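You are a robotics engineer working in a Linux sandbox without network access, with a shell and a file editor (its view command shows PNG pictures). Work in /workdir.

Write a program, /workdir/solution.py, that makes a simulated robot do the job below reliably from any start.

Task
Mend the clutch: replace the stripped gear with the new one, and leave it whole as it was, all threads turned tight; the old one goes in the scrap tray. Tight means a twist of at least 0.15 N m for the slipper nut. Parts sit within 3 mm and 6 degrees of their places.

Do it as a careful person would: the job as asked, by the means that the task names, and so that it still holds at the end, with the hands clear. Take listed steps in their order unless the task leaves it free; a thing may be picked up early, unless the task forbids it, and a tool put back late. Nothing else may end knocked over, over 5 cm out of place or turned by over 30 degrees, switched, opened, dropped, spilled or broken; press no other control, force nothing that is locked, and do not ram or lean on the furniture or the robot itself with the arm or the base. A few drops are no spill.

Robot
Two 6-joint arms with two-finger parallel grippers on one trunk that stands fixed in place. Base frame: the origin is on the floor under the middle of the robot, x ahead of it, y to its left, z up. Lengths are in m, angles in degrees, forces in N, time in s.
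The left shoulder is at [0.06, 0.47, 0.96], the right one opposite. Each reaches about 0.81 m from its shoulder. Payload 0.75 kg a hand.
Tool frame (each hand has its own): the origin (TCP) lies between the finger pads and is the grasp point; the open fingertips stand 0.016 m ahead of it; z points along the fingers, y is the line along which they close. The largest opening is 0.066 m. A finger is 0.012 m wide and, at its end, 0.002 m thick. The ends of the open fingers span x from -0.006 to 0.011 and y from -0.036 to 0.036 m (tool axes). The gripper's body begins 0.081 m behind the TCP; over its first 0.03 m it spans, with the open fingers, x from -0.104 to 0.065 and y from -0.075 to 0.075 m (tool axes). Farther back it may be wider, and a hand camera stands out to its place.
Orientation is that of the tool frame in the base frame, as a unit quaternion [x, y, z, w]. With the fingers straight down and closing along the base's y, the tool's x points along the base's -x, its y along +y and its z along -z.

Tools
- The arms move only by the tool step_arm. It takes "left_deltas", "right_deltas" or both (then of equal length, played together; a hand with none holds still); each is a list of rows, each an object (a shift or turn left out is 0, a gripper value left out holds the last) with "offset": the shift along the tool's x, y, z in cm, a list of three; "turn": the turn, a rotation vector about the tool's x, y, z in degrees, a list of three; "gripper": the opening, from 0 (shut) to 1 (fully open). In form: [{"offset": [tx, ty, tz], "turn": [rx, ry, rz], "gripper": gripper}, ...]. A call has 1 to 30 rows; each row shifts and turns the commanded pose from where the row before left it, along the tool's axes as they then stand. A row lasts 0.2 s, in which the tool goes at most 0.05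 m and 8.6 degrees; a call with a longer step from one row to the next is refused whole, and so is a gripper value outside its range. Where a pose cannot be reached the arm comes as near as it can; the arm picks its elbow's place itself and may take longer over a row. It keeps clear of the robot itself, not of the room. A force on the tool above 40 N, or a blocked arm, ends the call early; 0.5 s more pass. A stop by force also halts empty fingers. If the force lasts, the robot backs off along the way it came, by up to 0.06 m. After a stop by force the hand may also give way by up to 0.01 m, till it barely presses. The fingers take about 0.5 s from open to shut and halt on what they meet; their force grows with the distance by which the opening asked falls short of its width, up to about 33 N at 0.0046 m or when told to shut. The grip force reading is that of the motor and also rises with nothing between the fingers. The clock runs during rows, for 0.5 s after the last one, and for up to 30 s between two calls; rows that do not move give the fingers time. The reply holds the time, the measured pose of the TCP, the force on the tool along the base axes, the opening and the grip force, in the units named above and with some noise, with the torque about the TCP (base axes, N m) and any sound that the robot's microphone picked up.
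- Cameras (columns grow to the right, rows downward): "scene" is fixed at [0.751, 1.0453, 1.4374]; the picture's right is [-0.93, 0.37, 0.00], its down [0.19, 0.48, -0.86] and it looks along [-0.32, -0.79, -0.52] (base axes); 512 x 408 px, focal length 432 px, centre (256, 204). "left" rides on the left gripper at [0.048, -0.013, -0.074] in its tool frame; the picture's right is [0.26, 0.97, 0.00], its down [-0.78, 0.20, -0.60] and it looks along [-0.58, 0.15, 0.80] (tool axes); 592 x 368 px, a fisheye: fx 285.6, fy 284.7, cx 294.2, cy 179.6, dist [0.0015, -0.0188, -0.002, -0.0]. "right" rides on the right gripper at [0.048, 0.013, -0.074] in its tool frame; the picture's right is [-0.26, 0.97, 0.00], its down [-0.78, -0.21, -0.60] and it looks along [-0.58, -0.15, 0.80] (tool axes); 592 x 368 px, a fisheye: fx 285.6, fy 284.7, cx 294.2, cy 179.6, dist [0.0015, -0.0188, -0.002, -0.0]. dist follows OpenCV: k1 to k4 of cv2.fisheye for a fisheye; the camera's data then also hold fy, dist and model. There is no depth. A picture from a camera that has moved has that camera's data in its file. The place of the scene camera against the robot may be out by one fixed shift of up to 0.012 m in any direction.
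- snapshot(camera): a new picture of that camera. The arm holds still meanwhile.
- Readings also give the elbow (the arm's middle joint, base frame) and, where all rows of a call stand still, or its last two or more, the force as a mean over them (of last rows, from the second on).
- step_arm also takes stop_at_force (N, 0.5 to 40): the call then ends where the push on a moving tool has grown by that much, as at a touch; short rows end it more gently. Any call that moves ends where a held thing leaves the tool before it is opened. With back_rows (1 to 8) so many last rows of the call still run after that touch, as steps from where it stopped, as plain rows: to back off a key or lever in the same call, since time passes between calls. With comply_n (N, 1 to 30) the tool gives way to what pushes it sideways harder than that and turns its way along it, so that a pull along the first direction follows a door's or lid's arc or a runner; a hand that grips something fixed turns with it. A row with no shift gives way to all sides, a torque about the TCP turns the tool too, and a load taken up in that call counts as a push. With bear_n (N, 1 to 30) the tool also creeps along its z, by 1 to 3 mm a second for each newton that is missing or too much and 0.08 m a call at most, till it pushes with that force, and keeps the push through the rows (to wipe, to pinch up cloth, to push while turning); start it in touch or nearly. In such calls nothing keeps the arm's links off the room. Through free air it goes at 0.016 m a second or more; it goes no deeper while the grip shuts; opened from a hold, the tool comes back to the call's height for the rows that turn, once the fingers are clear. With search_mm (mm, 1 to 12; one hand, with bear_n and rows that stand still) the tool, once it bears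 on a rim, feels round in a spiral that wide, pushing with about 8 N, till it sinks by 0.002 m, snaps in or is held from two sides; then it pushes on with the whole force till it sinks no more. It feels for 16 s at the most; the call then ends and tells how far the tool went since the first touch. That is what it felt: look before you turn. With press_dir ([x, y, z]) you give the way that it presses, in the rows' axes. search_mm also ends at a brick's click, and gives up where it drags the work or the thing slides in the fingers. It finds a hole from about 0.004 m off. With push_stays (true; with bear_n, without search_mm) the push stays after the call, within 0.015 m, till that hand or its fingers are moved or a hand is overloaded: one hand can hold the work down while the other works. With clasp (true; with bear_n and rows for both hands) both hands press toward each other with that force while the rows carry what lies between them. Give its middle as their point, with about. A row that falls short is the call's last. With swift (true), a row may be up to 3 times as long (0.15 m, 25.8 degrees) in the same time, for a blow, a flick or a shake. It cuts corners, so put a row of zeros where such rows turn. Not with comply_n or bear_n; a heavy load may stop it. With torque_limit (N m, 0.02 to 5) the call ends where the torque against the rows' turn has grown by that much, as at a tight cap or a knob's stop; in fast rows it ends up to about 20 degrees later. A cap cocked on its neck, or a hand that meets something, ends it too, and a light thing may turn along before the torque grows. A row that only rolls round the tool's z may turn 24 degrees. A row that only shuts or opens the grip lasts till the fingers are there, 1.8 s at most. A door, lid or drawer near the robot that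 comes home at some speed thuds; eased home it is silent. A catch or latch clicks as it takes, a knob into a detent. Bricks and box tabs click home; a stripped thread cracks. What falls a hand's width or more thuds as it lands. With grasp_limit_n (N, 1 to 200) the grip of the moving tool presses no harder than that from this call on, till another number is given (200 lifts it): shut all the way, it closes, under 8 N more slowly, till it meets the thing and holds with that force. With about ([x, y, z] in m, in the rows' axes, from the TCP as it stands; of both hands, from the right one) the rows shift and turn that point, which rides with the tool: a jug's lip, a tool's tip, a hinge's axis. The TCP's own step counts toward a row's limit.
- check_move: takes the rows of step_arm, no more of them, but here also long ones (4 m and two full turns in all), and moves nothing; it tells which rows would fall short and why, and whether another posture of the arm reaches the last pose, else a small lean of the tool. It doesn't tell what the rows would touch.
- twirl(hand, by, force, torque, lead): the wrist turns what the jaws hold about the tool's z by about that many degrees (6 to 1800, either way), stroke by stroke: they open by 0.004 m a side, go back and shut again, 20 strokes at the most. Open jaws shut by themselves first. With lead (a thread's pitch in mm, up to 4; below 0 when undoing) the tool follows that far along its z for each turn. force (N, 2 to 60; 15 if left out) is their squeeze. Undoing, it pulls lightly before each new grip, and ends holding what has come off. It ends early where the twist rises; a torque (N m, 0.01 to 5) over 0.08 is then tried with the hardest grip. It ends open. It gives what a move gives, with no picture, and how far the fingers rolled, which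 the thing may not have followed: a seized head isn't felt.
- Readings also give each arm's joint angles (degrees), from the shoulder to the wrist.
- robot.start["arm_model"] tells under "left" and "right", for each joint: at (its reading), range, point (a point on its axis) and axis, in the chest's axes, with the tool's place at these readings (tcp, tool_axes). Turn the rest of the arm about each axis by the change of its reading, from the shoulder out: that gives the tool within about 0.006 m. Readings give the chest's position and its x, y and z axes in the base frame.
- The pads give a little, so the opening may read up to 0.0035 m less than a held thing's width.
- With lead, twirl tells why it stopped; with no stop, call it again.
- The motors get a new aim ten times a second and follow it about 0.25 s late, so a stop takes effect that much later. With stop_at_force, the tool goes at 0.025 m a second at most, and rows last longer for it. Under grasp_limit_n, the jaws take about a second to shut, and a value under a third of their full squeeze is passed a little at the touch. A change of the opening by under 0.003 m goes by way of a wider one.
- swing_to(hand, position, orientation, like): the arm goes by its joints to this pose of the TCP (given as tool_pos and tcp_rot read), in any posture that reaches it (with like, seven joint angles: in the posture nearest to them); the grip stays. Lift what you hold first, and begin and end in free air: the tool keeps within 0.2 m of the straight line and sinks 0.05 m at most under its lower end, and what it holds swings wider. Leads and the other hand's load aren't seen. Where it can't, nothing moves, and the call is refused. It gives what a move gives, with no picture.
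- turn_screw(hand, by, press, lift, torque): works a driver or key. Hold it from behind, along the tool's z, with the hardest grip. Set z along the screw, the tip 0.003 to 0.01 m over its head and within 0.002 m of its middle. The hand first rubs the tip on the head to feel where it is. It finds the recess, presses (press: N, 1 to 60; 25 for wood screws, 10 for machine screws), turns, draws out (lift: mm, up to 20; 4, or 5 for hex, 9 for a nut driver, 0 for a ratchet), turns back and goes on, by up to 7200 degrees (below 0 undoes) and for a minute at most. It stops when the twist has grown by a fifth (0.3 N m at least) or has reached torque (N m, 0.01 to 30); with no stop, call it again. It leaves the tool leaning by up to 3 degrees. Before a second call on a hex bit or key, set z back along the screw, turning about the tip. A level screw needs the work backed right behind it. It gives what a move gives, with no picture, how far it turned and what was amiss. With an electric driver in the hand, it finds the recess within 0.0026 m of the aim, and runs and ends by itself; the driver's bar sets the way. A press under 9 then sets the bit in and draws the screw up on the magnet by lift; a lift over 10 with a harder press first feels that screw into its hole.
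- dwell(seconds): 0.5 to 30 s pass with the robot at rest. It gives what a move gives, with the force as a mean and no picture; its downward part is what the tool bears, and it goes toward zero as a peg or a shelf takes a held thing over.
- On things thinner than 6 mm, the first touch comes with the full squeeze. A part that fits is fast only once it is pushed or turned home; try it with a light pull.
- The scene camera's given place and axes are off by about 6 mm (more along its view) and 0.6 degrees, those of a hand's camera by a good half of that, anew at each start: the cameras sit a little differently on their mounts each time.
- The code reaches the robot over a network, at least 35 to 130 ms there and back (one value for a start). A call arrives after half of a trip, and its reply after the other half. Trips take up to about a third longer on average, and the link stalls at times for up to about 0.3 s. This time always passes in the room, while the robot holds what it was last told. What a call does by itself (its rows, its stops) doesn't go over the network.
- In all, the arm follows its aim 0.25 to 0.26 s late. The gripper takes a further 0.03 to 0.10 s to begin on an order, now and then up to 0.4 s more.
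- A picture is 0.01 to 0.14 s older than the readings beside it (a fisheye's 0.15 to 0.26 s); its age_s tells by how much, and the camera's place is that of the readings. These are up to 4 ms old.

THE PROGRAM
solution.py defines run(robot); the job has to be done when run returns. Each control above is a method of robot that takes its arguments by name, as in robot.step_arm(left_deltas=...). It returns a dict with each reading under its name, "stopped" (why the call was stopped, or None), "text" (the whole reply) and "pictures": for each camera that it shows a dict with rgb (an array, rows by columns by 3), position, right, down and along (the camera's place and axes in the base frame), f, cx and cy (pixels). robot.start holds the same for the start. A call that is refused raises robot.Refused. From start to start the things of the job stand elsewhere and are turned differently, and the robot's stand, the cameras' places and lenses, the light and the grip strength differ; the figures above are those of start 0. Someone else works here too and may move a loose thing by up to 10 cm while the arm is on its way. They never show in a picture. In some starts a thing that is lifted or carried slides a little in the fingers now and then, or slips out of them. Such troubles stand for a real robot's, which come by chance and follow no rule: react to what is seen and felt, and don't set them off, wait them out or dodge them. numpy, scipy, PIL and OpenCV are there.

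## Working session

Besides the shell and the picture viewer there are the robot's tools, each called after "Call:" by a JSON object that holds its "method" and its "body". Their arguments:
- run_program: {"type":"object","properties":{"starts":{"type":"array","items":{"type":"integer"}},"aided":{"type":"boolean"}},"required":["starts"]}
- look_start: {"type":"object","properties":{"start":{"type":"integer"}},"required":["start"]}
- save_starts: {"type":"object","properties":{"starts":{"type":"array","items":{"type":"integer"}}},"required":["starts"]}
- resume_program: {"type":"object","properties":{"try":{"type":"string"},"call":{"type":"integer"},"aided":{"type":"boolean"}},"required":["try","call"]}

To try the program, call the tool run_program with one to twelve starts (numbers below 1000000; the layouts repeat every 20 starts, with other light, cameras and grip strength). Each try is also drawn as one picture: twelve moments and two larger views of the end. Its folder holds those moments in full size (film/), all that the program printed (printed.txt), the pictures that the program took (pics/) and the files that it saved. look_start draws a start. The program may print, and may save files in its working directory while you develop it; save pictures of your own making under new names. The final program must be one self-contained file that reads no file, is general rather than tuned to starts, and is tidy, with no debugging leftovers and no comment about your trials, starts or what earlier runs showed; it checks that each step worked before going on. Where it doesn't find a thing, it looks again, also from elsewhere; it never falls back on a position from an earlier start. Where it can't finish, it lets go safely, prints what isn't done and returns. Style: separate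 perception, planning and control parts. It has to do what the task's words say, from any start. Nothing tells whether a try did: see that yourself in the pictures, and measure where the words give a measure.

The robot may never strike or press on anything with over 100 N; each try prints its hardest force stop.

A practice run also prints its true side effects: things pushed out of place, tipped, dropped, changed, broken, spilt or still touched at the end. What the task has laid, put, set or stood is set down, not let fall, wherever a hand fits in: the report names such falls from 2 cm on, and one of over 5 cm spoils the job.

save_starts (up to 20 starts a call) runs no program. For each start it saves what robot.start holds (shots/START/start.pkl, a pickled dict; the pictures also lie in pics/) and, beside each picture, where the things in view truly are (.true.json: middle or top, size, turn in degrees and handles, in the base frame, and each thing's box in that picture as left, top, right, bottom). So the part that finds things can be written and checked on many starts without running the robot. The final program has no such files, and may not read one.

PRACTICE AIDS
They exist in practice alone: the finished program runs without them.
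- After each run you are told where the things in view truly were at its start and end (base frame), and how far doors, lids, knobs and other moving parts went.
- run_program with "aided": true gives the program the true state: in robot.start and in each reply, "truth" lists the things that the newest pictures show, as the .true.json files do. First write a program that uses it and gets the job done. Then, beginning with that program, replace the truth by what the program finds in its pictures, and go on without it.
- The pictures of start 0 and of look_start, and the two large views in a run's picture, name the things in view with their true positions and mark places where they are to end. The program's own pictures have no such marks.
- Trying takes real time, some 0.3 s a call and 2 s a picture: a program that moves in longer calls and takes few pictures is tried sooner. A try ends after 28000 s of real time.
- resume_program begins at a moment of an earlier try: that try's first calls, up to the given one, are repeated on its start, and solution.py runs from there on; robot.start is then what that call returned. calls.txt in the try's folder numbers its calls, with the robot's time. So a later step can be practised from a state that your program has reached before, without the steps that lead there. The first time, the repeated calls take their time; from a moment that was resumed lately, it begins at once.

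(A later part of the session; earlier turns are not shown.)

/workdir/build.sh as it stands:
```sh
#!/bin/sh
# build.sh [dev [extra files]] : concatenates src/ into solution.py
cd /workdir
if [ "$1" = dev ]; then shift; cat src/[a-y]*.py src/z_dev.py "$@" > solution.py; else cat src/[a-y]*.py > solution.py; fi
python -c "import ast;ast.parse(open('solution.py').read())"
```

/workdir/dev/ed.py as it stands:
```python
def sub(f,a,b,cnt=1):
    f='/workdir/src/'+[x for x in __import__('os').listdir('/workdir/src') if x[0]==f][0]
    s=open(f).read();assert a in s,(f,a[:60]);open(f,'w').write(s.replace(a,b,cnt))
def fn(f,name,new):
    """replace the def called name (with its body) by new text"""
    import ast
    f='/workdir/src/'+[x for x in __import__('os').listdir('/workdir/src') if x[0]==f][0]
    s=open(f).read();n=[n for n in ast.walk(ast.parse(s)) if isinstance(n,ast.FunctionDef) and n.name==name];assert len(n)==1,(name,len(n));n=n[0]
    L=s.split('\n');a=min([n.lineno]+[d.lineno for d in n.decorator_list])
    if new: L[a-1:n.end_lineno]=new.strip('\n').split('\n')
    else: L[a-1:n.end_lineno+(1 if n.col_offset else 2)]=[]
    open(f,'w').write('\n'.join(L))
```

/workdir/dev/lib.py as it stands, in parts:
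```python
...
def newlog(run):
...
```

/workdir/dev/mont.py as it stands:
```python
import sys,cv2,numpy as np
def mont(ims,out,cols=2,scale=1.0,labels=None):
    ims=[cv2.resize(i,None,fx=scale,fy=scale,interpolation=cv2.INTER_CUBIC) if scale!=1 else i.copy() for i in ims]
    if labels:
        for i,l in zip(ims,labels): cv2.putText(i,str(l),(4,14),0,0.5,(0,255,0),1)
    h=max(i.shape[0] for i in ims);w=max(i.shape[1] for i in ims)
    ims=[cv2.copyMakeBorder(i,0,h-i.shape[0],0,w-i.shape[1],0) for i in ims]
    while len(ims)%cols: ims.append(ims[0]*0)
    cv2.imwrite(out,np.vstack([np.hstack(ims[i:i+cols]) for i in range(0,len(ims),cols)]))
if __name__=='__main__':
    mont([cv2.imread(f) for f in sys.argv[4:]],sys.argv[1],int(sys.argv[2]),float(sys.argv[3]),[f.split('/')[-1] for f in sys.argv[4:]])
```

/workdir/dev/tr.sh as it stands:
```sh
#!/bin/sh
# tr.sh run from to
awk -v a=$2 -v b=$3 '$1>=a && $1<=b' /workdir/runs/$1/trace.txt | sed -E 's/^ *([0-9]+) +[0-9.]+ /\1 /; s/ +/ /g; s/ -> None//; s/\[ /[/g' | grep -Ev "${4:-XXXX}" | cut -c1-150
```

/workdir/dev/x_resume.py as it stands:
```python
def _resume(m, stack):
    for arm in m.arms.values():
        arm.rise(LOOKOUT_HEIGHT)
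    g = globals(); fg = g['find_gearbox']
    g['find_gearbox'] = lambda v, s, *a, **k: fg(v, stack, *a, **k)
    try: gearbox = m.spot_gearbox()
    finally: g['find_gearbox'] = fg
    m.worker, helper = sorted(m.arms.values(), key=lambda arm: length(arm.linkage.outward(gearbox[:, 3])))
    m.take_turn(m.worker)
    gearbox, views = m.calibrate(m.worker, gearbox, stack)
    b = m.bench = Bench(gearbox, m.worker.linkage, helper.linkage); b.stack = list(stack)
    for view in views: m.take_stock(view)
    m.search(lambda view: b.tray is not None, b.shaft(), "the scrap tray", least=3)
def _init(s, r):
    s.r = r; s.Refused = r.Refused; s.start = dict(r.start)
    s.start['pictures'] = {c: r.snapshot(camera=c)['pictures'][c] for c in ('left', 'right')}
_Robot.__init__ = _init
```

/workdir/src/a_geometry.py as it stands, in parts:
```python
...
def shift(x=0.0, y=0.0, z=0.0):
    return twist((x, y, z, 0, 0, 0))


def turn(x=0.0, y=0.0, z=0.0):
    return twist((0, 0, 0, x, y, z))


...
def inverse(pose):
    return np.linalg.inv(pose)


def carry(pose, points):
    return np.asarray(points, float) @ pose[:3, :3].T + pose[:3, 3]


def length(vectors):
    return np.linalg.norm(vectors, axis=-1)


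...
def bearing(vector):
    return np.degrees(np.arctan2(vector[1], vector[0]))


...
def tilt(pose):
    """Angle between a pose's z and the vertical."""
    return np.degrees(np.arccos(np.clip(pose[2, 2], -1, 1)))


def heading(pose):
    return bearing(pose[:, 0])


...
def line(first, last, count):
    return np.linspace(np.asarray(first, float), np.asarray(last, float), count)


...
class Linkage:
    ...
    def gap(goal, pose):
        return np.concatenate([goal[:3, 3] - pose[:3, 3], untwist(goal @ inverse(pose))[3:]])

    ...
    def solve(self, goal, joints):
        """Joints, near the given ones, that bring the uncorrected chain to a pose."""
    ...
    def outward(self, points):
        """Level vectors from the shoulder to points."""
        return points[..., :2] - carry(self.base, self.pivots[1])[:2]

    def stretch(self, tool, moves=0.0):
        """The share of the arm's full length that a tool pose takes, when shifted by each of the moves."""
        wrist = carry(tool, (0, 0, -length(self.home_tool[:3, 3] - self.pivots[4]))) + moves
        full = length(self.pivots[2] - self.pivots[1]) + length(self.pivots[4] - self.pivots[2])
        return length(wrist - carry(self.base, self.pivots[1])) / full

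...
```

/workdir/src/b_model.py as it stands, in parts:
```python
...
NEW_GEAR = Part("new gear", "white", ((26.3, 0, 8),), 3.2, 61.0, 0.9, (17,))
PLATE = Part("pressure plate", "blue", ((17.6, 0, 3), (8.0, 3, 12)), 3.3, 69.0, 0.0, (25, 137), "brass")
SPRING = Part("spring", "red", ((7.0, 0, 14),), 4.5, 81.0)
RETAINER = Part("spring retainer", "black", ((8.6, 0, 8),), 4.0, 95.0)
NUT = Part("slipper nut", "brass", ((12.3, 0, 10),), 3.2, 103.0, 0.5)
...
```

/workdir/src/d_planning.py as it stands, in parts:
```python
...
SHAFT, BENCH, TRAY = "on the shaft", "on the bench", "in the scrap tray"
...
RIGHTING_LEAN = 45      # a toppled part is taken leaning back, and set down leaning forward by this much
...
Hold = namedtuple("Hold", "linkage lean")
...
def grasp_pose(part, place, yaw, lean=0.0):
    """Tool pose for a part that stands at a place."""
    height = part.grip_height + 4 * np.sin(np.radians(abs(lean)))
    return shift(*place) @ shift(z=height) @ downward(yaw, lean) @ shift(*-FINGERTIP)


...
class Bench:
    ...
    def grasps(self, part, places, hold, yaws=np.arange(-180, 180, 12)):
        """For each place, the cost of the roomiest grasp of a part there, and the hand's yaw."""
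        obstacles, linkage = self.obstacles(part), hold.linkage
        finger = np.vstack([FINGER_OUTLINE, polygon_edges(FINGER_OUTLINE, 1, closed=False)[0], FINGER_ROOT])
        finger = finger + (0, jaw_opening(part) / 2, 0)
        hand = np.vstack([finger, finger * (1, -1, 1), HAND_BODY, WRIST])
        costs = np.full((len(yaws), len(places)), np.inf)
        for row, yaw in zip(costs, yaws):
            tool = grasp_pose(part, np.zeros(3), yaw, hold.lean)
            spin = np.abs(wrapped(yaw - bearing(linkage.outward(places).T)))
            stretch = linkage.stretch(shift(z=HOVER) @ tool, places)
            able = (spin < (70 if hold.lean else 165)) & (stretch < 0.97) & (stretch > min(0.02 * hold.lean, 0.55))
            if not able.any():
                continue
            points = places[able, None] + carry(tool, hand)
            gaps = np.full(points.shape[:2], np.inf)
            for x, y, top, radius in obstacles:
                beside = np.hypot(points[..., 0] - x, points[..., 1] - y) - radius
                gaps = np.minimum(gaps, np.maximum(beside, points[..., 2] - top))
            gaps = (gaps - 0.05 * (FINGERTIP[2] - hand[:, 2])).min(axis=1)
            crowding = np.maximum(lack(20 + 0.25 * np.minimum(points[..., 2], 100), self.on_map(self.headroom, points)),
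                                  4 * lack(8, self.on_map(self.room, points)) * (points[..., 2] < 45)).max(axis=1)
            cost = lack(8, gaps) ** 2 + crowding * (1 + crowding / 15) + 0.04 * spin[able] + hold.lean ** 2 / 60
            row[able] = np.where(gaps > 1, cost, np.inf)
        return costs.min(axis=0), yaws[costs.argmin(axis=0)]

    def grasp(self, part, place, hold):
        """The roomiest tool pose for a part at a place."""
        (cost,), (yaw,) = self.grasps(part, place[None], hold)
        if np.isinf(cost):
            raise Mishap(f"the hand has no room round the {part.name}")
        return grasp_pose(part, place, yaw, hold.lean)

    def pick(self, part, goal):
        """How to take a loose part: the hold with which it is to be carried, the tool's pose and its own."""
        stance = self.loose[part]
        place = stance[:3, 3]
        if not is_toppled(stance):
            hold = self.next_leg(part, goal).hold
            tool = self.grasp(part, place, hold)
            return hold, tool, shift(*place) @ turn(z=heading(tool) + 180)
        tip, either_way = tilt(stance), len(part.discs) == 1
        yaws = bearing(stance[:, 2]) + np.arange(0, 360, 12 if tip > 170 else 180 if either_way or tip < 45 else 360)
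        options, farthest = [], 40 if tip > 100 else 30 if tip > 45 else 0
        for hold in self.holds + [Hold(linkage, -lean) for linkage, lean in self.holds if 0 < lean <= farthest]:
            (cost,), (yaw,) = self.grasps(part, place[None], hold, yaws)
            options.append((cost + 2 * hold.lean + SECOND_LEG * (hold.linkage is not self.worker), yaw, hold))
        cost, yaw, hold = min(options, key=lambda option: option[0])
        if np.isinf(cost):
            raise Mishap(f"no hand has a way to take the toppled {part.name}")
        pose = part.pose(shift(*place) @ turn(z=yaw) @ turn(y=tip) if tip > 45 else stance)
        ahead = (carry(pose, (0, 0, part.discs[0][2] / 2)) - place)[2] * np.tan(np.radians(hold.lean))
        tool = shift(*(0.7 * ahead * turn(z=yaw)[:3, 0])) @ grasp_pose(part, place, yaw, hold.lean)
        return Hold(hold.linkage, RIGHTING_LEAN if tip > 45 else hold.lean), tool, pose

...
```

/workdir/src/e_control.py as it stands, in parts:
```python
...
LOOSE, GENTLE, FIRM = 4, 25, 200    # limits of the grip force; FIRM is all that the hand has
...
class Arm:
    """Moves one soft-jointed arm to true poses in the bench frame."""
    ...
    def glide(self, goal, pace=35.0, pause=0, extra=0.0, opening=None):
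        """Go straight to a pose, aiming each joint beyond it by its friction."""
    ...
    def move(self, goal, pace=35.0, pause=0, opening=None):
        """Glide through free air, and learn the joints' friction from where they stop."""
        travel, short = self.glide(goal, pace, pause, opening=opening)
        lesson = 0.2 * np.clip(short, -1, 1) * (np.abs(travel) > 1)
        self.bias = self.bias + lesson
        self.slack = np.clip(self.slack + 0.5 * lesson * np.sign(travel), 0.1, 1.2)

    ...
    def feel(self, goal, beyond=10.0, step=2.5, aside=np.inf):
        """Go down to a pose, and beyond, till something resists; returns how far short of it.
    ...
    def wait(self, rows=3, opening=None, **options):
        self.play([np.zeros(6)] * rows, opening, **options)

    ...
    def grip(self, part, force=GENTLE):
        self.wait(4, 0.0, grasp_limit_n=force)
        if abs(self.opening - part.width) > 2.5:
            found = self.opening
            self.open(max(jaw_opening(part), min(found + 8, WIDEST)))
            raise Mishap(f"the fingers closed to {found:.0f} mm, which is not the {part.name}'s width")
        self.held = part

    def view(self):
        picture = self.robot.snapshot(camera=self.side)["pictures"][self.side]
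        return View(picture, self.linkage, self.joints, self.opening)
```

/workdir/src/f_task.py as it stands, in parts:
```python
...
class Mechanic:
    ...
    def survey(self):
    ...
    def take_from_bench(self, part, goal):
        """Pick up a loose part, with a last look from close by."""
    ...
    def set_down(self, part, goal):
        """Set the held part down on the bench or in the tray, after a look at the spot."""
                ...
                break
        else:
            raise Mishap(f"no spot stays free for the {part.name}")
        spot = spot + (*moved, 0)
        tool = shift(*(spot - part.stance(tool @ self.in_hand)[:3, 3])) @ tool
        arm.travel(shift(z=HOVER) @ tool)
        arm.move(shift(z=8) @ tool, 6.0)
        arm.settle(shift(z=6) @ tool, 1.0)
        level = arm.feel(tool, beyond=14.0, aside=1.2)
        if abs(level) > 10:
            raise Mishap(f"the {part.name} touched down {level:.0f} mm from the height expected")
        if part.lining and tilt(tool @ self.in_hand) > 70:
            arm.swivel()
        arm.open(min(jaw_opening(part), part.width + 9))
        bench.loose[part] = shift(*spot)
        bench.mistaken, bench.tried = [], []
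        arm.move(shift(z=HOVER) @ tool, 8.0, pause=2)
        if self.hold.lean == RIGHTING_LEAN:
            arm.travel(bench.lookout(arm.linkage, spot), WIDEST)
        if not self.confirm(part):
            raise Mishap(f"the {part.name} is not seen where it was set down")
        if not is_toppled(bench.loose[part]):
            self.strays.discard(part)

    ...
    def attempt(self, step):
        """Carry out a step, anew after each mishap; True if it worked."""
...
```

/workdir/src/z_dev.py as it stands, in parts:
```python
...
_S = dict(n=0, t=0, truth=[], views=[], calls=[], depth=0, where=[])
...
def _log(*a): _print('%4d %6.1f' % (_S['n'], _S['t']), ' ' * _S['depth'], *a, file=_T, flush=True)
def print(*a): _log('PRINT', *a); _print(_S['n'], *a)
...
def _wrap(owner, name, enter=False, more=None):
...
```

```bash
cd /workdir && ./build.sh && cat > /tmp/f6.py <<'EOF'
import sys; sys.path.insert(0,'/workdir/dev')
from lib import *
L=newlog('035_start417'); K=L['K']['left']; K.offsets,K.mount,K.base=L['cal']['left']; q0=L['views'][-1]['joints']
print(K.limits.T)
for place in ((477,114,0),(390,5,0),(400,300,0),(340,400,0)):
  place=np.array(place,float); print(place,length(K.outward(place)))
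  for lean in (-40,):
    for spin in (0,60,110,120,130,140,150,160,170):
        t=grasp_pose(PLATE,place,bearing(K.outward(place))+spin,lean)
        try: q=K.solve(inverse(K.base)@t,q0)
        except Mishap: q=None
        print('  ',lean,spin,'%.2f'%K.stretch(t),None if q is None else np.int32(q))
EOF
python /tmp/f6.py
```

```text
[[-175. -104.    2. -175. -105. -175.]
 [ 175.   70.  178.  175.  126.  175.]]
[477. 114.   0.] 547.5710938710115
   -40 0 1.14 None
   -40 60 1.04 None
   -40 110 0.86 [25 41 73 44 67 76]
   -40 120 0.82 [26 37 81 47 58 80]
   -40 130 0.78 [27 33 88 49 49 85]
   -40 140 0.75 [28 30 94 52 39 91]
   -40 150 0.72 [31 27 99 53 30 98]
   -40 160 0.70 [ 33  25 103  51  21 109]
   -40 170 0.68 [ 37  24 105  40  13 130]
[390.   5.   0.] 569.4170318686198
   -40 0 1.18 None
   -40 60 1.08 None
   -40 110 0.89 [40 46 64 43 70 79]
   -40 120 0.85 [40 41 74 45 60 84]
   -40 130 0.82 [41 37 82 47 50 88]
   -40 140 0.78 [43 33 88 49 41 94]
   -40 150 0.75 [ 45  30  93  50  32 102]
   -40 160 0.73 [ 48  28  97  46  23 115]
   -40 170 0.72 [ 51  27  99  33  15 137]
[400. 300.   0.] 379.51041977895545
   -40 0 0.86 [ 26  42  71   0 105   0]
   -40 60 0.77 [11 33 89 27 88 35]
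   -40 110 0.60 [  4  17 118  49  58  55]
   -40 120 0.56 [  4  13 123  55  51  58]
   -40 130 0.52 [  5  10 129  61  43  61]
   -40 140 0.48 [  7   7 133  69  36  64]
   -40 150 0.45 [ 11   4 137  77  28  66]
   -40 160 0.42 [ 15   2 140  89  19  66]
   -40 170 0.41 [ 20   1 142 108  10  59]
[340. 400.   0.] 288.1183302667742
   -40 0 0.71 [ 13  27 100   0  92   0]
   -40 60 0.63 [ -4  20 112  25  80  28]
   -40 110 0.46 [-15   6 136  49  57  45]
   -40 120 0.42 [-15   2 141  55  51  48]
   -40 130 0.38 [-14   0 146  62  45  51]
   -40 140 0.34 [-12  -4 150  70  39  53]
   -40 150 0.31 [ -9  -8 155  79  31  56]
   -40 160 0.28 [ -3 -11 158  91  23  57]
   -40 170 0.27 [  4 -13 160 112  13  51]
```

```bash
cd /workdir && grep END runs/03[3-6]*/trace.txt runs/029_start30[45]/trace.txt; python - <<'EOF'
import sys; sys.path.insert(0,'dev')
from ed import *
sub('d','''            able = (spin < (70 if hold.lean else 165)) & (stretch < 0.97) & (stretch > min(0.02 * hold.lean, 0.55))
''','''            able = (spin < most_spin) & (stretch < 0.97) & (stretch > min(0.02 * abs(hold.lean), 0.55))
''')
sub('d','''        costs = np.full((len(yaws), len(places)), np.inf)
''','''        most_spin = 70 if hold.lean > 0 else 150 if hold.lean < 0 else 165
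        costs = np.full((len(yaws), len(places)), np.inf)
''')
fn('e','swivel','''
    def swivel(self, goal):
        """Come down backward to a pose, so that a disc held on edge trails its rim and turns in the fingers."""
        self.move(shift(*carry(turn(z=heading(goal)), (-24, 0, 9))) @ goal, 6.0)
        self.wait(3, 0.0, grasp_limit_n=LOOSE)
        self.glide(goal, 2.0)
''')
sub('f','''        if part.lining and tilt(tool @ self.in_hand) > 70:
            arm.swivel()
''','')
sub('f','''        level = arm.feel(tool, beyond=14.0, aside=1.2)
''','''        if part.lining and tilt(tool @ self.in_hand) > 70:
            tool = shift(z=-4) @ tool
            arm.swivel(tool)
        level = arm.feel(tool, beyond=14.0, aside=1.2)
''')
EOF
cat > dev/x_417.py <<'EOF'
def _tilt(part):
    name = {'spring': 'slipper spring'}.get(part.name, part.name)
    return [(t['tilt'], t['centre']) for t in _S['truth'] if t['name'] == name]
_sw = Arm.swivel
def _s2(a, g):
    _sw(a, g); a.view(); print('  swivel', _tilt(PLATE), a.tool[:3, 3], g[:3, 3], a.push)
Arm.swivel = _s2
_pl = Arm.play
def _p2(a, *r, **k):
    if _S['n'] > 230: raise RuntimeError('call budget')
    return _pl(a, *r, **k)
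Arm.play = _p2
def _experiment(m):
    _resume(m, [NEW_GEAR]); b = m.bench
    b.loose.pop(PLATE, None); m.strays.add(PLATE)
    print(m.attempt(partial(m.bring, PLATE, SHAFT)))
EOF
./build.sh dev dev/x_resume.py dev/x_417.py
```

```text
runs/033_start414/trace.txt:  27  396.7  END real 59 cpu 11 views 12
runs/034_start414/trace.txt: 734  825.2  END real 1225 cpu 36 views 62
runs/034_start419/trace.txt:1014 1172.4  END real 1681 cpu 66 views 95
runs/035_start417/trace.txt:  43  880.6  END real 75 cpu 26 views 18
runs/036_start417/trace.txt:3773 5353.5  END real 5242 cpu 327 views 525
runs/029_start304/trace.txt: 834  940.7  END real 1332 cpu 64 views 65
runs/029_start305/trace.txt: 816  930.8  END real 1385 cpu 62 views 61
```

Call:
{"method": "resume_program", "body": {"try": "031_start417", "call": 640, "aided": true}}

```text
start 417: the program ran to its end; ended at 1100 s after 233 calls; force stops 0; side effects: slip plate is still touched; picture: runs/037_start417/film.png
truly, at the start (base frame, m): new gear middle [0.348, -0.035, 0.854], turned -29.0 degrees; pressure plate middle [0.368, 0.11, 0.925], turned -90.0 degrees; slipper spring middle [0.368, 0.11, 0.938], turned -90.0 degrees; spring retainer middle [0.368, 0.11, 0.949], turned -90.0 degrees; slipper nut middle [0.368, 0.11, 0.958], turned -90.0 degrees; stripped gear middle [0.368, 0.11, 0.915], turned -90.0 degrees; scrap tray top [0.367, -0.199, 0.854], turned -81.0 degrees; steering wheel middle [0.566, 0.256, 1.002], turned to 0.0 degrees (shut 0.0, open 35.0); gearbox middle [0.378, 0.11, 0.906], turned -90.0 degrees; scrap tray middle [0.367, -0.199, 0.86], turned -81.0 degrees; steering trim knob middle [0.607, 0.268, 1.043], turned to -0.0 degrees (shut -90.0, open 90.0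); transmitter power switch middle [0.607, 0.317, 1.042], slid to 0.0 (shut 0.0, open 0.008); radio transmitter middle [0.61, 0.282, 0.966], turned -90.0 degrees; throttle trigger middle [0.61, 0.309, 0.951], turned to -0.0 degrees (shut 0.0, open 24.0); yellow-ringed spare front wheel middle [0.56, 0.15, 0.867], turned -90.0 degrees; clutch leaflet middle [0.369, 0.573, 0.983], turned -88.0 degrees
truly, at the end (base frame, m): new gear middle [0.368, 0.111, 0.915], turned 22.0 degrees; pressure plate middle [0.386, 0.001, 0.864], turned -1.0 degrees; spring retainer middle [0.333, 0.226, 0.854], turned -116.0 degrees; slipper nut middle [0.393, 0.226, 0.855], turned -110.0 degrees; stripped gear middle [0.367, -0.198, 0.858], turned -104.0 degrees; scrap tray top [0.368, -0.199, 0.854], turned -81.0 degrees; gearbox middle [0.378, 0.11, 0.906], turned -90.0 degrees; scrap tray middle [0.368, -0.199, 0.86], turned -81.0 degrees; truer switch middle [0.594, 0.054, 0.89], slid to 0.0 (shut 0.0, open 0.012); yellow-ringed spare front wheel middle [0.562, 0.149, 0.867], turned -89.0 degrees; truer arbor middle [0.633, -0.02, 0.92], turned to -0.0 degrees (shut 0.0, open 360.0); truing lever middle [0.626, 0.003, 1.005], turned to -0.0 degrees (shut 0.0, open 28.0); tyre truer middle [0.65, -0.02, 0.91], turned -90.0 degrees; sanding block middle [0.59, -0.215, 0.865], turned 0.0 degrees; dusting brush middle [0.67, -0.15, 0.858], turned 0.0 degrees; steering wheel middle [0.566, 0.256, 1.002], turned to 0.0 degrees (shut 0.0, open 35.0)
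truly, parts that move: steering wheel turns from 0 (shut) to 35 (open) degrees: 0 at the start, 0 to 0 on the way, 0 at the end; steering trim knob turns from -90 (shut) to 90 (open) degrees: -0 at the start, -0 to -0 on the way, -0 at the end; transmitter power switch slides from 0 (shut) to 8 (open) mm: 0 at the start, 0 to 0 on the way, 0 at the end; throttle trigger turns from 0 (shut) to 24 (open) degrees: -0 at the start, -0 to -0 on the way, -0 at the end; truing lever turns from 0 (shut) to 28 (open) degrees: -0 at the start, -0 to -0 on the way, -0 at the end; truer arbor turns from 0 (shut) to 360 (open) degrees: -0 at the start, -0 to -0 on the way, -0 at the end; truer switch slides from 0 (shut) to 12 (open) mm: 0 at the start, 0 to 0 on the way, 0 at the end
50 Setback: the left hand stays 6.8 mm off its goal.
72 Setback: the fingers touched 9 mm from the height of the bench.
103   swivel [(89, [0.39, 0.004, 0.868])] [384.58   7.24  24.04] [377.5    3.21  20.74] -1.0
135 Setback: the pressure plate is not seen where it was set down.
170   swivel [(100, [0.39, 0.004, 0.867])] [384.29   7.45  25.36] [377.84   3.2   19.99] 0.2
225   swivel [(116, [0.389, 0.004, 0.865])] [382.63   7.97  22.05] [376.75   3.21  19.81] -1.1
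)
             ~~^^^^^^^^^
  File "solution.py", line 1210, in feel
    trail = self.glide(shift(z=aim) @ goal, 3.0, extra=extra)[1]
            ~~~~~~~~~~^^^^^^^^^^^^^^^^^^^^^^^^^^^^^^^^^^^^^^^
  File "solution.py", line 1812, in _g
    try: return _glide(a, goal, *r, **k)
                ~~~~~~^^^^^^^^^^^^^^^^^^
  File "solution.py", line 1154, in glide
    stopped = self.play(steps + [np.zeros(6)] * pause, opening)
  File "solution.py", line 1862, in _p2
    if _S['n'] > 230: raise RuntimeError('call budget')
                      ^^^^^^^^^^^^^^^^^^^^^^^^^^^^^^^^^
RuntimeError: call budget
```

```bash
cd /workdir && ./build.sh; dev/tr.sh 037_start417 30 200 'take_stock' | head -70; cat > /tmp/f7.py <<'EOF'
import sys; sys.path.insert(0,'/workdir/dev')
from lib import *
L=newlog(sys.argv[1])
for c in L['calls']:
    if int(sys.argv[2])<=c['n']<=int(sys.argv[3]): print(c['n'],c['where'].split('/')[-1],c['goal'][:3,3],c['tool'][:3,3]-c['goal'][:3,3],np.array(c['F']),np.int32(c['q']),'%d'%heading(c['goal']))
EOF
python /tmp/f7.py 037_start417 33 130
```

```text
30 confirm pressure plate -> True [1] [476.42 114.93 -0.05] t179 a174
30 > take_from_bench pressure plate on the shaft
33 confirm pressure plate -> True [1] [476.29 115.7 -0.12] t179 a11
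50 PRINT Setback: the left hand stays 6.8 mm off its goal.
50 > bring pressure plate on the shaft
50 > take_from_bench pressure plate on the shaft
52 confirm pressure plate -> True [1] [476.48 116.06 -0.15] t179 a1
68 settle left [476.93 122.46 17.2 ] 1.00 [15] [1.54 -0.35 4.44 -0.26 -0.39 -0.03]
72 feel left [476.93 122.46 12.75] -> 8.98 [4] [-1.75 -0.27 9.49 -0.05 0.53 -0.4 ]
72 PRINT Setback: the fingers touched 9 mm from the height of the bench.
72 > bring pressure plate on the shaft
72 > take_from_bench pressure plate on the shaft
74 confirm pressure plate -> True [1] [476.11 116.04 -0.16] t179 a3
78 settle left [476.42 122.45 17.19] 1.00 [3] [0.97 0.43 0.81 -0.12 0.1 0.04]
83 feel left [476.42 122.45 12.74] -> 1.47 [5] [0.63 -0.1 1.57 -0.29 0.24 0.04]
84 settle left [476.42 122.45 14.66] 0.60 0.90 [1] [0.64 0.01 -0.35 -0.25 0.22 0.03]
85 seize pressure plate left/45 [476.42 122.45 14.66] [2] [4.55 0. 5.27 -0.34 139.9 0.38] o=34.0
86 > set_down pressure plate on the shaft
90 TRUTH v16 pressure plate [375. -2. 140.] tilt 94
90 TRUTH v16 yellow-ringed spare front wheel [562. 149. 17.] tilt 0
90 held v16 [-0.85 -0.03 0.67 0.01 -1.44] 0.00 o=34.0
99 settle left [377.5 3.21 30.74] 1.00 [7] [0.85 -0.41 1.56 -0.36 -0.24 0.02]
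103 TRUTH v17 pressure plate [390. 4. 18.] tilt 89
103 PRINT swivel [(89, [0.39, 0.004, 0.868])] [384.58 7.24 24.04] [377.5 3.21 20.74] -1.0
129 feel left [377.5 3.21 20.74] -> -3.13 [26] [1.99 0.6 -2.61 0.31 -0.68 -0.1 ]
135 TRUTH v18 pressure plate [411. 0. 6.] tilt 180
135 confirm pressure plate -> False [1] None
135 PRINT Setback: the pressure plate is not seen where it was set down.
135 > bring pressure plate on the shaft
135 > recover pressure plate
138 track_gearbox v19 -> True [0] [369.25 113.11 0.18 0.02 -0.02 0.63] [369.21 113.08 113.18]
138 sight_on_shaft v19 pressure plate -> -0.09 [0] False
138 > locate pressure plate [333.71 39.18 162.8 ]
138 > search [333.71 39.18 162.8 ] the pressure plate
143 confirm pressure plate -> True [1] [411.94 3.75 -0.05] t179 a159
143 > take_from_bench pressure plate on the shaft
146 confirm pressure plate -> True [1] [413.01 3.26 -0.18] t179 a65
150 settle left [407.65 1.6 19.65] 1.00 [3] [-0.52 -0.34 -1.91 -0.06 0.22 -0. ]
154 feel left [407.65 1.6 15.2 ] -> 1.07 [4] [-0.12 -0.45 3.96 -0.06 0.09 0.18]
157 settle left [407.65 1.6 16.72] 0.60 0.90 [3] [-0.54 -0.43 -0.68 -0.14 0.23 0.04]
158 seize pressure plate left/45 [407.65 1.6 16.72] [4] [4.57 0. 5. 0.07 160.08 0.07] o=35.0
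159 > set_down pressure plate on the shaft
163 TRUTH v23 pressure plate [374. 2. 143.] tilt 115
163 held v23 [0.11 -0.05 0.5 -0.2 1.66] 0.00 o=35.0
166 settle left [377.84 3.2 29.99] 1.00 [1] [0.42 0.2 -0.07 0.09 -0.18 0.21]
170 TRUTH v24 pressure plate [390. 4. 17.] tilt 100
170 PRINT swivel [(100, [0.39, 0.004, 0.867])] [384.29 7.45 25.36] [377.84 3.2 19.99] 0.2
191 feel left [377.84 3.2 19.99] -> -2.18 [21] [0.49 1.06 -1.47 0.43 -0.13 0.3 ]
197 TRUTH v25 pressure plate [403. 7. 6.] tilt 180
197 confirm pressure plate -> True [1] [404.58 10.48 -0.02] t179 a100
197 > take_from_bench pressure plate on the shaft
200 confirm pressure plate -> True [1] [405.02 10.1 -0.18] t179 a96
34 take_from_bench [476.98 122.08  48.23] [ 1.72 -0.22  1.78] [ 1.4 -0.8  2.5] [26 33 82 47 57 86] -96
35 take_from_bench [476.98 122.08  27.24] [ 0.3   0.86 -0.26] [-1.   1.8  1.7] [26 34 83 48 55 83] -96
36 settle [476.98 122.08  17.23] [ 1.42 -0.08  7.05] [-0.9  1.4  7.6] [26 35 83 49 54 82] -96
37 settle [476.98 122.08  17.23] [ 1.81 -0.3   6.75] [-3.5  3.3 10.6] [26 35 84 49 54 82] -96
38 settle [476.98 122.08  17.23] [ 1.81 -0.4   6.75] [-8.8  5.1 10.9] [26 35 84 49 54 82] -96
39 settle [476.98 122.08  17.23] [ 1.82 -0.4   6.65] [-7.1  5.6 11.4] [26 35 84 49 54 82] -96
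40 settle [476.98 122.08  17.23] [ 1.93 -0.49  6.56] [-7.4  6.1 13.3] [26 35 84 49 54 83] -96
41 settle [476.98 122.08  17.23] [ 2.21 -0.6   6.65] [-3.7  4.4 13.6] [26 35 83 49 54 83] -96
42 settle [476.98 122.08  17.23] [ 2.33 -0.7   6.54] [-5.5  5.3 14.3] [26 35 83 49 54 83] -96
43 settle [476.98 122.08  17.23] [ 2.14 -0.48  6.35] [-9.6  5.9 15.2] [26 35 83 49 54 83] -96
44 settle [476.98 122.08  17.23] [ 2.04 -0.48  6.26] [-6.7  5.6 15.5] [26 35 83 49 54 82] -96
45 settle [476.98 122.08  17.23] [ 2.23 -0.68  6.25] [-4.   5.6 16.8] [26 35 83 49 54 83] -96
46 settle [476.98 122.08  17.23] [ 2.32 -0.79  6.35] [-4.2  5.1 16.3] [26 35 83 49 54 82] -96
47 settle [476.98 122.08  17.23] [ 2.32 -0.89  6.35] [-5.7  5.3 17.1] [26 35 83 49 54 83] -96
48 settle [476.98 122.08  17.23] [ 2.41 -1.    6.35] [-2.6  4.8 17.1] [26 35 83 49 54 82] -96
49 settle [476.98 122.08  17.23] [ 2.32 -0.88  6.15] [-3.5  3.5 18.5] [26 35 83 49 54 83] -96
50 settle [479.3  121.19  28.38] [-1.07 -0.37 -2.92] [-0.8  0.9 -3.1] [26 35 83 49 54 83] -96
51 take_from_bench [476.98 122.08  48.23] [-0.4  -0.71 -2.78] [ 0.9  0.1 -3.4] [26 33 82 47 57 86] -96
53 take_from_bench [476.93 122.46  27.2 ] [1.19 0.87 0.51] [ 0.9 -0.5  2.6] [26 33 85 49 53 84] -94
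54 settle [476.93 122.46  17.2 ] [1.12 0.24 5.53] [-3.2  3.1  7.6] [27 34 85 50 52 84] -94
55 settle [476.93 122.46  17.2 ] [1.03 0.14 5.33] [-3.7  3.5  8.1] [27 34 85 50 52 84] -94
56 settle [476.93 122.46  17.2 ] [1.03 0.15 5.23] [-5.8  3.9  8.5] [27 34 85 50 52 83] -94
57 settle [476.93 122.46  17.2 ] [1.12 0.05 5.23] [-6.5  4.9 10. ] [27 34 85 50 52 83] -94
58 settle [476.93 122.46  17.2 ] [ 1.41 -0.16  5.14] [-7.3  6.2 11.4] [27 34 85 50 52 83] -94
59 settle [476.93 122.46  17.2 ] [ 1.42 -0.15  5.04] [-6.9  5.2 11.1] [27 34 85 50 52 83] -94
60 settle [476.93 122.46  17.2 ] [ 1.42 -0.15  5.04] [-7.2  5.2 11.9] [27 34 85 50 52 83] -94
61 settle [476.93 122.46  17.2 ] [ 1.51 -0.26  5.04] [-4.3  3.1 12.9] [27 34 85 50 52 83] -94
62 settle [476.93 122.46  17.2 ] [ 1.51 -0.26  5.04] [-4.1  3.1 12.2] [27 34 85 50 52 83] -94
63 settle [476.93 122.46  17.2 ] [ 1.72 -0.16  4.65] [-6.5  3.5 13.9] [27 34 85 50 52 83] -94
64 settle [476.93 122.46  17.2 ] [ 1.71 -0.16  4.55] [-5.4  4.7 13.3] [27 34 85 49 52 83] -94
65 settle [476.93 122.46  17.2 ] [ 1.72 -0.26  4.55] [-7.8  5.4 12.9] [27 34 85 49 52 84] -94
66 settle [476.93 122.46  17.2 ] [ 1.51 -0.13  4.46] [-8.   5.9 12.6] [27 34 85 49 52 84] -94
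67 settle [476.93 122.46  17.2 ] [ 1.52 -0.14  4.46] [-5.6  5.2 12.7] [27 34 85 49 52 84] -94
68 settle [476.93 122.46  17.2 ] [ 1.54 -0.35  4.44] [-6.8  5.8 13.9] [27 34 85 49 52 84] -94
69 feel [476.93 122.46  19.14] [ 0.73 -0.44  3.  ] [1.5 0.1 3.9] [27 34 85 49 52 84] -94
70 feel [476.93 122.46  16.64] [ 1.01 -0.76  5.2 ] [1.8 1.1 6.7] [27 34 85 50 52 83] -94
71 feel [476.93 122.46  14.14] [ 0.99 -0.87  7.59] [-5.4  3.9  9.8] [27 34 85 50 52 83] -94
72 feel [476.93 122.46  21.73] [-1.75 -0.27  0.51] [-3.5  2.  -1.6] [27 34 85 49 53 84] -94
73 take_from_bench [476.93 122.46  48.2 ] [-0.06 -0.59 -1.51] [-1.3  0.3 -3.5] [27 32 84 47 55 87] -94
75 take_from_bench [476.42 122.45  27.2 ] [0.41 1.43 2.15] [ 2.7 -0.3  2.7] [27 33 86 49 52 86] -92
76 settle [476.42 122.45  17.19] [ 0.56  1.22 -0.18] [ 2.  -1.4  1.9] [27 34 86 50 51 84] -92
77 settle [476.42 122.45  17.19] [-0.42  1.74 -0.77] [-3.5  3.6 -0.9] [27 34 86 50 51 85] -92
78 settle [476.42 122.45  17.19] [0.97 0.43 0.81] [-4.9  2.3 -0.5] [27 34 86 50 51 84] -92
79 feel [476.42 122.45  15.5 ] [0.07 0.03 2.09] [-3.2  1.1  1.1] [27 34 86 50 51 84] -92
80 feel [476.42 122.45  13.  ] [ 0.26 -0.09  1.32] [-2.5  3.1  3.7] [27 34 86 50 50 84] -92
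81 feel [476.42 122.45  10.5 ] [ 0.44 -0.08  3.72] [-2.7  3.9  5.2] [27 34 86 50 50 84] -92
82 feel [476.42 122.45   8.  ] [ 0.72 -0.2   6.21] [-2.1  4.5  9.6] [27 34 86 51 50 83] -92
83 feel [476.42 122.45  14.21] [ 0.63 -0.1   0.1 ] [ 3.6 -1.3 -1.6] [27 34 86 50 51 84] -92
84 settle [476.42 122.45  14.66] [ 0.64  0.01 -0.35] [ 3.9 -2.1 -1.5] [27 34 86 50 51 84] -92
86 take_from_bench [476.42 122.45  48.19] [ 1.14  0.3  -1.88] [ 0.5  0.  -4.2] [27 31 84 47 54 88] -92
87 set_down [477.56 122.75  81.31] [ 0.23 -0.94 -1.1 ] [-0.2  0.1 -3.7] [27 29 81 45 58 93] -92
88 set_down [477.8  121.81 155.  ] [-0.2  -0.77 -1.22] [ 0.   0.  -4.6] [ 27  25  73  41  67 102] -92
89 set_down [370.31   3.2  155.  ] [-1.25 -3.03 -8.26] [ 3.5 -8.3  0.6] [ 70  30  69 -44  68  82] 180
91 set_down [377.5    3.21  59.74] [-0.19  1.66  1.  ] [ 0.  -0.9  2.3] [ 69  34  78 -49  58  93] 180
92 set_down [377.5    3.21  32.74] [0.05 0.44 1.97] [ 0.4 -1.1  2.4] [ 69  37  79 -51  56  96] 180
93 settle [377.5    3.21  30.74] [1.04 1.47 0.18] [-3.2  8.2  0.7] [ 69  37  79 -51  56  96] 180
94 settle [377.5    3.21  30.74] [1.44 1.17 1.59] [-2.2  7.7 -0.6] [ 69  37  79 -51  56  96] 180
95 settle [377.5    3.21  30.74] [1.34 1.06 1.59] [-1.8  6.   0.1] [ 69  37  79 -51  56  96] 180
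96 settle [377.5    3.21  30.74] [1.44 0.96 1.59] [-2.3  5.8  0.5] [ 69  37  79 -51  56  96] 180
97 settle [377.5    3.21  30.74] [1.54 0.66 1.79] [-2.5  7.2  0.6] [ 69  37  79 -51  56  96] 180
98 settle [377.5    3.21  30.74] [1.54 0.18 2.18] [-1.2  5.8  1.1] [ 69  37  79 -51  56  96] 180
99 settle [377.5    3.21  30.74] [ 0.85 -0.41  1.56] [-0.8  1.2  1.4] [ 69  37  79 -50  56  96] 180
100 set_down [401.5    3.21  29.74] [-0.24  1.43 -0.73] [-3.5  7.3  1.4] [ 66  39  76 -51  55  94] 180
102 set_down [377.5    3.21  20.74] [7.08 4.03 3.31] [ 4.8 -9.4 -1. ] [ 68  38  79 -52  55  98] 180
104 feel [377.5    3.21  21.54] [4.99 3.52 2.59] [-2.3  7.2 -0.3] [ 68  38  79 -52  55  98] 180
105 feel [377.5    3.21  21.54] [4.48 2.54 2.58] [-2.2  7.7  1.1] [ 68  38  79 -52  55  98] 180
106 feel [377.5    3.21  21.54] [3.2  1.62 2.48] [-3.2  7.4  0.9] [ 69  38  79 -52  55  98] 180
107 feel [377.5    3.21  21.54] [2.   0.82 2.38] [-1.4  5.5  0.2] [ 69  38  79 -52  55  98] 180
108 feel [377.5    3.21  21.54] [1.9  0.52 2.38] [-1.9  2.6 -0.2] [ 69  38  79 -52  55  98] 180
109 feel [377.5    3.21  21.54] [1.89 0.33 2.38] [-1.2  3.2  0.5] [ 69  38  79 -52  55  98] 180
110 feel [377.5    3.21  19.04] [ 2.28 -1.2   4.59] [-1.   1.6  3.7] [ 69  38  79 -52  55  98] 180
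111 feel [377.5    3.21  19.04] [ 1.96 -1.42  2.55] [ 2.6 -7.3  3.2] [ 69  38  79 -52  54  98] 180
112 feel [377.5    3.21  19.04] [ 1.3  -0.09  2.66] [-0.4  4.6  2. ] [ 69  38  79 -52  55  97] 180
113 feel [377.5    3.21  19.04] [1.29 0.01 2.67] [-1.2  1.9  1.6] [ 69  38  79 -52  55  98] 180
114 feel [377.5    3.21  19.04] [1.49 0.72 2.78] [-2.7  6.2  0.8] [ 69  38  79 -52  55  98] 180
115 feel [377.5    3.21  19.04] [1.5  0.83 2.69] [-2.3  6.6  1.5] [ 69  39  79 -52  55  98] 180
116 feel [377.5    3.21  16.54] [ 2.08 -0.14  4.98] [-0.1  1.   5.2] [ 69  39  79 -52  55  98] 180
117 feel [377.5    3.21  16.54] [ 2.18 -0.13  4.88] [-2.5  6.7  5.5] [ 69  39  79 -52  55  98] 180
118 feel [377.5    3.21  16.54] [ 2.57 -0.72  4.46] [ 0.2 -1.9  4.7] [ 69  39  79 -52  55  98] 180
119 feel [377.5    3.21  16.54] [2.19 0.11 4.67] [-1.7  6.1  4.1] [ 69  39  79 -52  55  98] 180
120 feel [377.5    3.21  16.54] [ 2.27 -0.69  4.37] [ 0.6 -1.1  5.1] [ 69  39  79 -52  55  98] 180
121 feel [377.5    3.21  16.54] [ 2.08 -0.39  4.28] [-1.9  5.4  4. ] [ 69  39  79 -52  55  98] 180
122 feel [377.5    3.21  14.04] [ 2.09 -0.11  4.68] [-1.3  2.5  5. ] [ 69  39  79 -52  55  98] 180
123 feel [377.5    3.21  14.04] [ 2.37 -0.24  3.88] [ 0.5 -1.9  4.5] [ 69  39  79 -53  55  99] 180
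124 feel [377.5    3.21  14.04] [ 2.27 -0.23  3.67] [-1.2  5.8  3. ] [ 69  39  79 -52  55  98] 180
125 feel [377.5    3.21  14.04] [ 2.28 -0.21  3.67] [0.  2.7 3.4] [ 69  39  79 -52  55  98] 180
126 feel [377.5    3.21  14.04] [ 2.17 -0.21  3.67] [-1.7  6.5  2.6] [ 69  39  79 -52  55  98] 180
127 feel [377.5    3.21  14.04] [ 2.18 -0.2   3.67] [-1.3  5.6  3.2] [ 69  39  79 -52  55  98] 180
128 feel [377.5    3.21  11.54] [ 2.37 -0.33  6.06] [-2.1  4.6  8.1] [ 69  39  79 -52  55  98] 180
129 feel [377.5    3.21  17.6 ] [1.99 0.6  0.52] [ 1.9 -2.7 -1.5] [ 69  39  79 -52  55  98] 180
```

```bash
cd /workdir && python - <<'EOF'
import sys; sys.path.insert(0,'dev')
from ed import *
sub('d','''        options, farthest = [], 40 if tip > 100 else 30 if tip > 45 else 0
        for hold in self.holds + [Hold(linkage, -lean) for linkage, lean in self.holds if 0 < lean <= farthest]:''','''        options = []
        for hold in self.holds + [Hold(linkage, -lean) for linkage, lean in self.holds if 0 < lean <= 30 and tip > 45]:''')
fn('e','swivel','''
    def swivel(self, goal):
        """Come down backward through a pose, so that a disc held on edge trails its rim and turns in the fingers."""
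        ramp_poses = [shift(*point) @ goal for point in carry(turn(z=heading(goal)), line((-28, 0, 4), (20, 0, -9), 5))]
        self.move(ramp_poses[0], 6.0)
        self.wait(3, 0.0, grasp_limit_n=LOOSE)
        for pose in ramp_poses[1:]:
            self.glide(pose, 3.0)
''')
sub('f','''            tool = shift(z=-4) @ tool
            arm.swivel(tool)
        level = arm.feel(tool, beyond=14.0, aside=1.2)
        if abs(level) > 10:
''','''            arm.swivel(tool)
        elif abs(level := arm.feel(tool, beyond=14.0, aside=1.2)) > 10:
''')
EOF
cat > dev/x_417.py <<'EOF'
def _tilt(part):
    name = {'spring': 'slipper spring'}.get(part.name, part.name)
    return [(t['tilt'], t['centre']) for t in _S['truth'] if t['name'] == name]
_gl = Arm.glide
def _g2(a, *r, **k):
    out = _gl(a, *r, **k)
    if 'swivel' in _S['where']:
        a.view(); _log('  swivel', _tilt(PLATE), a.tool[:3, 3], r[0][:3, 3], a.push)
    return out
Arm.glide = _g2; _wrap(Arm, 'swivel', True)
_pl = Arm.play
def _p2(a, *r, **k):
    if _S['n'] > 200: raise RuntimeError('call budget')
    return _pl(a, *r, **k)
Arm.play = _p2
def _experiment(m):
    _resume(m, [NEW_GEAR]); b = m.bench
    b.loose.pop(PLATE, None); m.strays.add(PLATE)
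    print(m.attempt(partial(m.bring, PLATE, SHAFT)))
EOF
./build.sh dev dev/x_resume.py dev/x_417.py
```

```text
(no output)
```

Call:
{"method": "resume_program", "body": {"try": "031_start417", "call": 640, "aided": true}}

```text
start 417: the program ran to its end; ended at 970 s after 135 calls; force stops 0; side effects: none; picture: runs/038_start417/film.png
truly, at the start (base frame, m): new gear middle [0.348, -0.035, 0.854], turned -29.0 degrees; pressure plate middle [0.368, 0.11, 0.925], turned -90.0 degrees; slipper spring middle [0.368, 0.11, 0.938], turned -90.0 degrees; spring retainer middle [0.368, 0.11, 0.949], turned -90.0 degrees; slipper nut middle [0.368, 0.11, 0.958], turned -90.0 degrees; stripped gear middle [0.368, 0.11, 0.915], turned -90.0 degrees; scrap tray top [0.367, -0.199, 0.854], turned -81.0 degrees; steering wheel middle [0.566, 0.256, 1.002], turned to 0.0 degrees (shut 0.0, open 35.0); gearbox middle [0.378, 0.11, 0.906], turned -90.0 degrees; scrap tray middle [0.367, -0.199, 0.86], turned -81.0 degrees; steering trim knob middle [0.607, 0.268, 1.043], turned to -0.0 degrees (shut -90.0, open 90.0); transmitter power switch middle [0.607, 0.317, 1.042], slid to 0.0 (shut 0.0, open 0.008); radio transmitter middle [0.61, 0.282, 0.966], turned -90.0 degrees; throttle trigger middle [0.61, 0.309, 0.951], turned to -0.0 degrees (shut 0.0, open 24.0); yellow-ringed spare front wheel middle [0.56, 0.15, 0.867], turned -90.0 degrees; clutch leaflet middle [0.369, 0.573, 0.983], turned -88.0 degrees
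truly, at the end (base frame, m): new gear middle [0.368, 0.111, 0.915], turned 22.0 degrees; pressure plate middle [0.368, 0.11, 0.925], turned -159.0 degrees; spring retainer middle [0.333, 0.226, 0.854], turned -116.0 degrees; slipper nut middle [0.393, 0.226, 0.855], turned -110.0 degrees; stripped gear middle [0.367, -0.198, 0.858], turned -104.0 degrees; scrap tray top [0.368, -0.199, 0.854], turned -81.0 degrees; gearbox middle [0.378, 0.11, 0.906], turned -90.0 degrees; yellow-ringed spare front wheel middle [0.56, 0.15, 0.867], turned -90.0 degrees; steering wheel middle [0.566, 0.256, 1.002], turned to 0.0 degrees (shut 0.0, open 35.0); truer switch middle [0.594, 0.054, 0.89], slid to 0.0 (shut 0.0, open 0.012); truing lever middle [0.626, 0.003, 1.005], turned to -0.0 degrees (shut 0.0, open 28.0); steering trim knob middle [0.607, 0.268, 1.043], turned to -0.0 degrees (shut -90.0, open 90.0); radio transmitter middle [0.61, 0.282, 0.966], turned -90.0 degrees; truer arbor middle [0.633, -0.02, 0.92], turned to -0.0 degrees (shut 0.0, open 360.0); throttle trigger middle [0.61, 0.309, 0.951], turned to -0.0 degrees (shut 0.0, open 24.0); scrap tray middle [0.368, -0.199, 0.86], turned -81.0 degrees
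truly, parts that move: steering wheel turns from 0 (shut) to 35 (open) degrees: 0 at the start, 0 to 0 on the way, 0 at the end; steering trim knob turns from -90 (shut) to 90 (open) degrees: -0 at the start, -0 to -0 on the way, -0 at the end; transmitter power switch slides from 0 (shut) to 8 (open) mm: 0 at the start, 0 to 0 on the way, 0 at the end; throttle trigger turns from 0 (shut) to 24 (open) degrees: -0 at the start, -0 to -0 on the way, -0 at the end; truing lever turns from 0 (shut) to 28 (open) degrees: -0 at the start, -0 to -0 on the way, -0 at the end; truer arbor turns from 0 (shut) to 360 (open) degrees: -0 at the start, -0 to -0 on the way, -0 at the end; truer switch slides from 0 (shut) to 12 (open) mm: 0 at the start, 0 to 0 on the way, 0 at the end
133 True
```

```bash
cd /workdir && ./build.sh; dev/tr.sh 038_start417 30 200 'take_stock|settle|TRUTH' | head -50
```

```text
30 confirm pressure plate -> True [1] [475.82 114.17 -0.05] t179 a171
30 > take_from_bench pressure plate on the shaft
33 confirm pressure plate -> True [1] [476.31 115.3 -0.12] t179 a-7
40 feel left [476.46 121.65 14.23] -> 1.65 [5] [-0.96 -0.37 1.95 -0.26 0.41 -0.07]
44 seize pressure plate left/45 [476.46 121.65 16.33] [4] [3.8 0. 5.75 -0.65 149.83 0.29] o=34.0
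45 > set_down pressure plate on the shaft
49 held v14 [-0.22 -0.02 0.74 -0.02 1.1 ] 0.00 o=34.0
55 > swivel left [376.25 2.74 24.54]
57 swivel [(104, [0.411, -0.001, 0.871])] [404.28 2.68 29. ] [404.25 2.74 28.54] 1.6
60 swivel [(104, [0.403, 0.003, 0.866])] [396.98 5.95 24.57] [392.25 2.74 25.29] -2.3
62 swivel [(104, [0.393, 0.003, 0.866])] [386.03 6.46 24.5 ] [380.25 2.74 22.04] -1.6
64 swivel [(102, [0.384, 0.004, 0.867])] [377.23 7.06 24.36] [368.25 2.74 18.79] -0.2
66 swivel [(64, [0.369, 0.004, 0.868])] [363.54 6.87 20.3 ] [356.25 2.74 15.54] 2.3
72 confirm pressure plate -> True [1] [362.95 5.93 -0.03]
72 > take_from_bench pressure plate on the shaft
75 confirm pressure plate -> True [1] [363.24 6.03 0.03]
83 feel left [364.74 3.43 16.03] -> 0.21 [6] [-0.61 0.18 0.82 0.16 0.24 0.04]
86 seize pressure plate left/0 [364.74 3.43 16.69] [3] [3.05 0. 16.9 -0.21 -0.15 0.07] o=34.0
87 > put_on_shaft pressure plate
92 held v22 [0. 0.18 0.45 0.06 -0.85] 0.91 o=34.0
92 track_gearbox v22 -> True [0] [369.24 112.88 0.27 0.02 -0.04 0.68] [369.17 112.84 113.27]
111 feel left [372.45 112.2 125.67] -> -1.03 [16] [-0.17 -0.08 -1.03 -0.13 0.04 0.26]
129 feel left [372.45 112.2 85.67] -> 0.78 [18] [-0.11 0.4 1.49 -0.03 0.14 0.11]
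133 track_gearbox v23 -> True [0] [369.12 112.67 0.23 0.01 -0.01 0.45] [369.1 112.65 113.23]
133 sight_on_shaft v23 pressure plate -> 0.40 [0] True
133 PRINT True
133 END real 236 cpu 27 views 24
```

```bash
cd /workdir && python - <<'EOF'
import sys; sys.path.insert(0,'dev')
from ed import *
fn('e','swivel','''
    def swivel(self, touch):
        """Sweep down and backward through a pose, so that a disc held on edge drags its rim and turns in the grip."""
        first, last = carry(turn(z=heading(touch)), [(-26, 0, 2), (24, 0, -14)])
        self.move(shift(*first) @ touch, 6.0)
        self.wait(3, 0.0, grasp_limit_n=LOOSE)
        self.glide(shift(*last) @ touch, 3.0)
''')
EOF
cat > dev/x_topple.py <<'EOF'
def _tilt(part):
    name = {'spring': 'slipper spring'}.get(part.name, part.name)
    return [t['tilt'] for t in _S['truth'] if t['name'] == name]
_pl = Arm.play
def _p2(a, *r, **k):
    if _S['n'] > 1050: raise RuntimeError('call budget')
    return _pl(a, *r, **k)
Arm.play = _p2; _wrap(Arm, 'swivel', more=lambda a, g: '%s %s' % (a.linkage.gap(a.tool, g), a.push))
def _experiment(m):
    m.survey(); a = m.arm; b = m.bench
    def topple(part):
        for lean in (-30, -27) if part == PLATE else (-30, -25, -20):
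            place = b.loose[part][:3, 3]
            try: tool = b.grasp(part, place, Hold(a.linkage, lean)); break
            except Mishap: pass
        else: return print('cannot topple', part.name)
        def pick(p, g):
            place = b.loose[p][:3, 3]; t = grasp_pose(p, place, heading(tool) + 180, lean)
            return Hold(a.linkage, RIGHTING_LEAN), t, shift(*place) @ turn(z=heading(t) + 180)
        b.pick = pick
        try: m.take_from_bench(part, BENCH)
        finally: del b.pick
        m.strays.add(part); m.set_down(part, BENCH)
    for part in (NUT, RETAINER, SPRING, PLATE, PLATE):
        if _S['n'] > 880 or not m.attempt(partial(m.bring, part, BENCH)): break
        try: topple(part)
        except Mishap as e: print('topple:', e)
        before = _tilt(part)
        ok = m.attempt(partial(m.bring, part, BENCH))
        print(part.name, before, ok, _tilt(part))
    m.attempt(m.arm.rest)
EOF
./build.sh dev dev/x_topple.py
```

```text
(no output)
```

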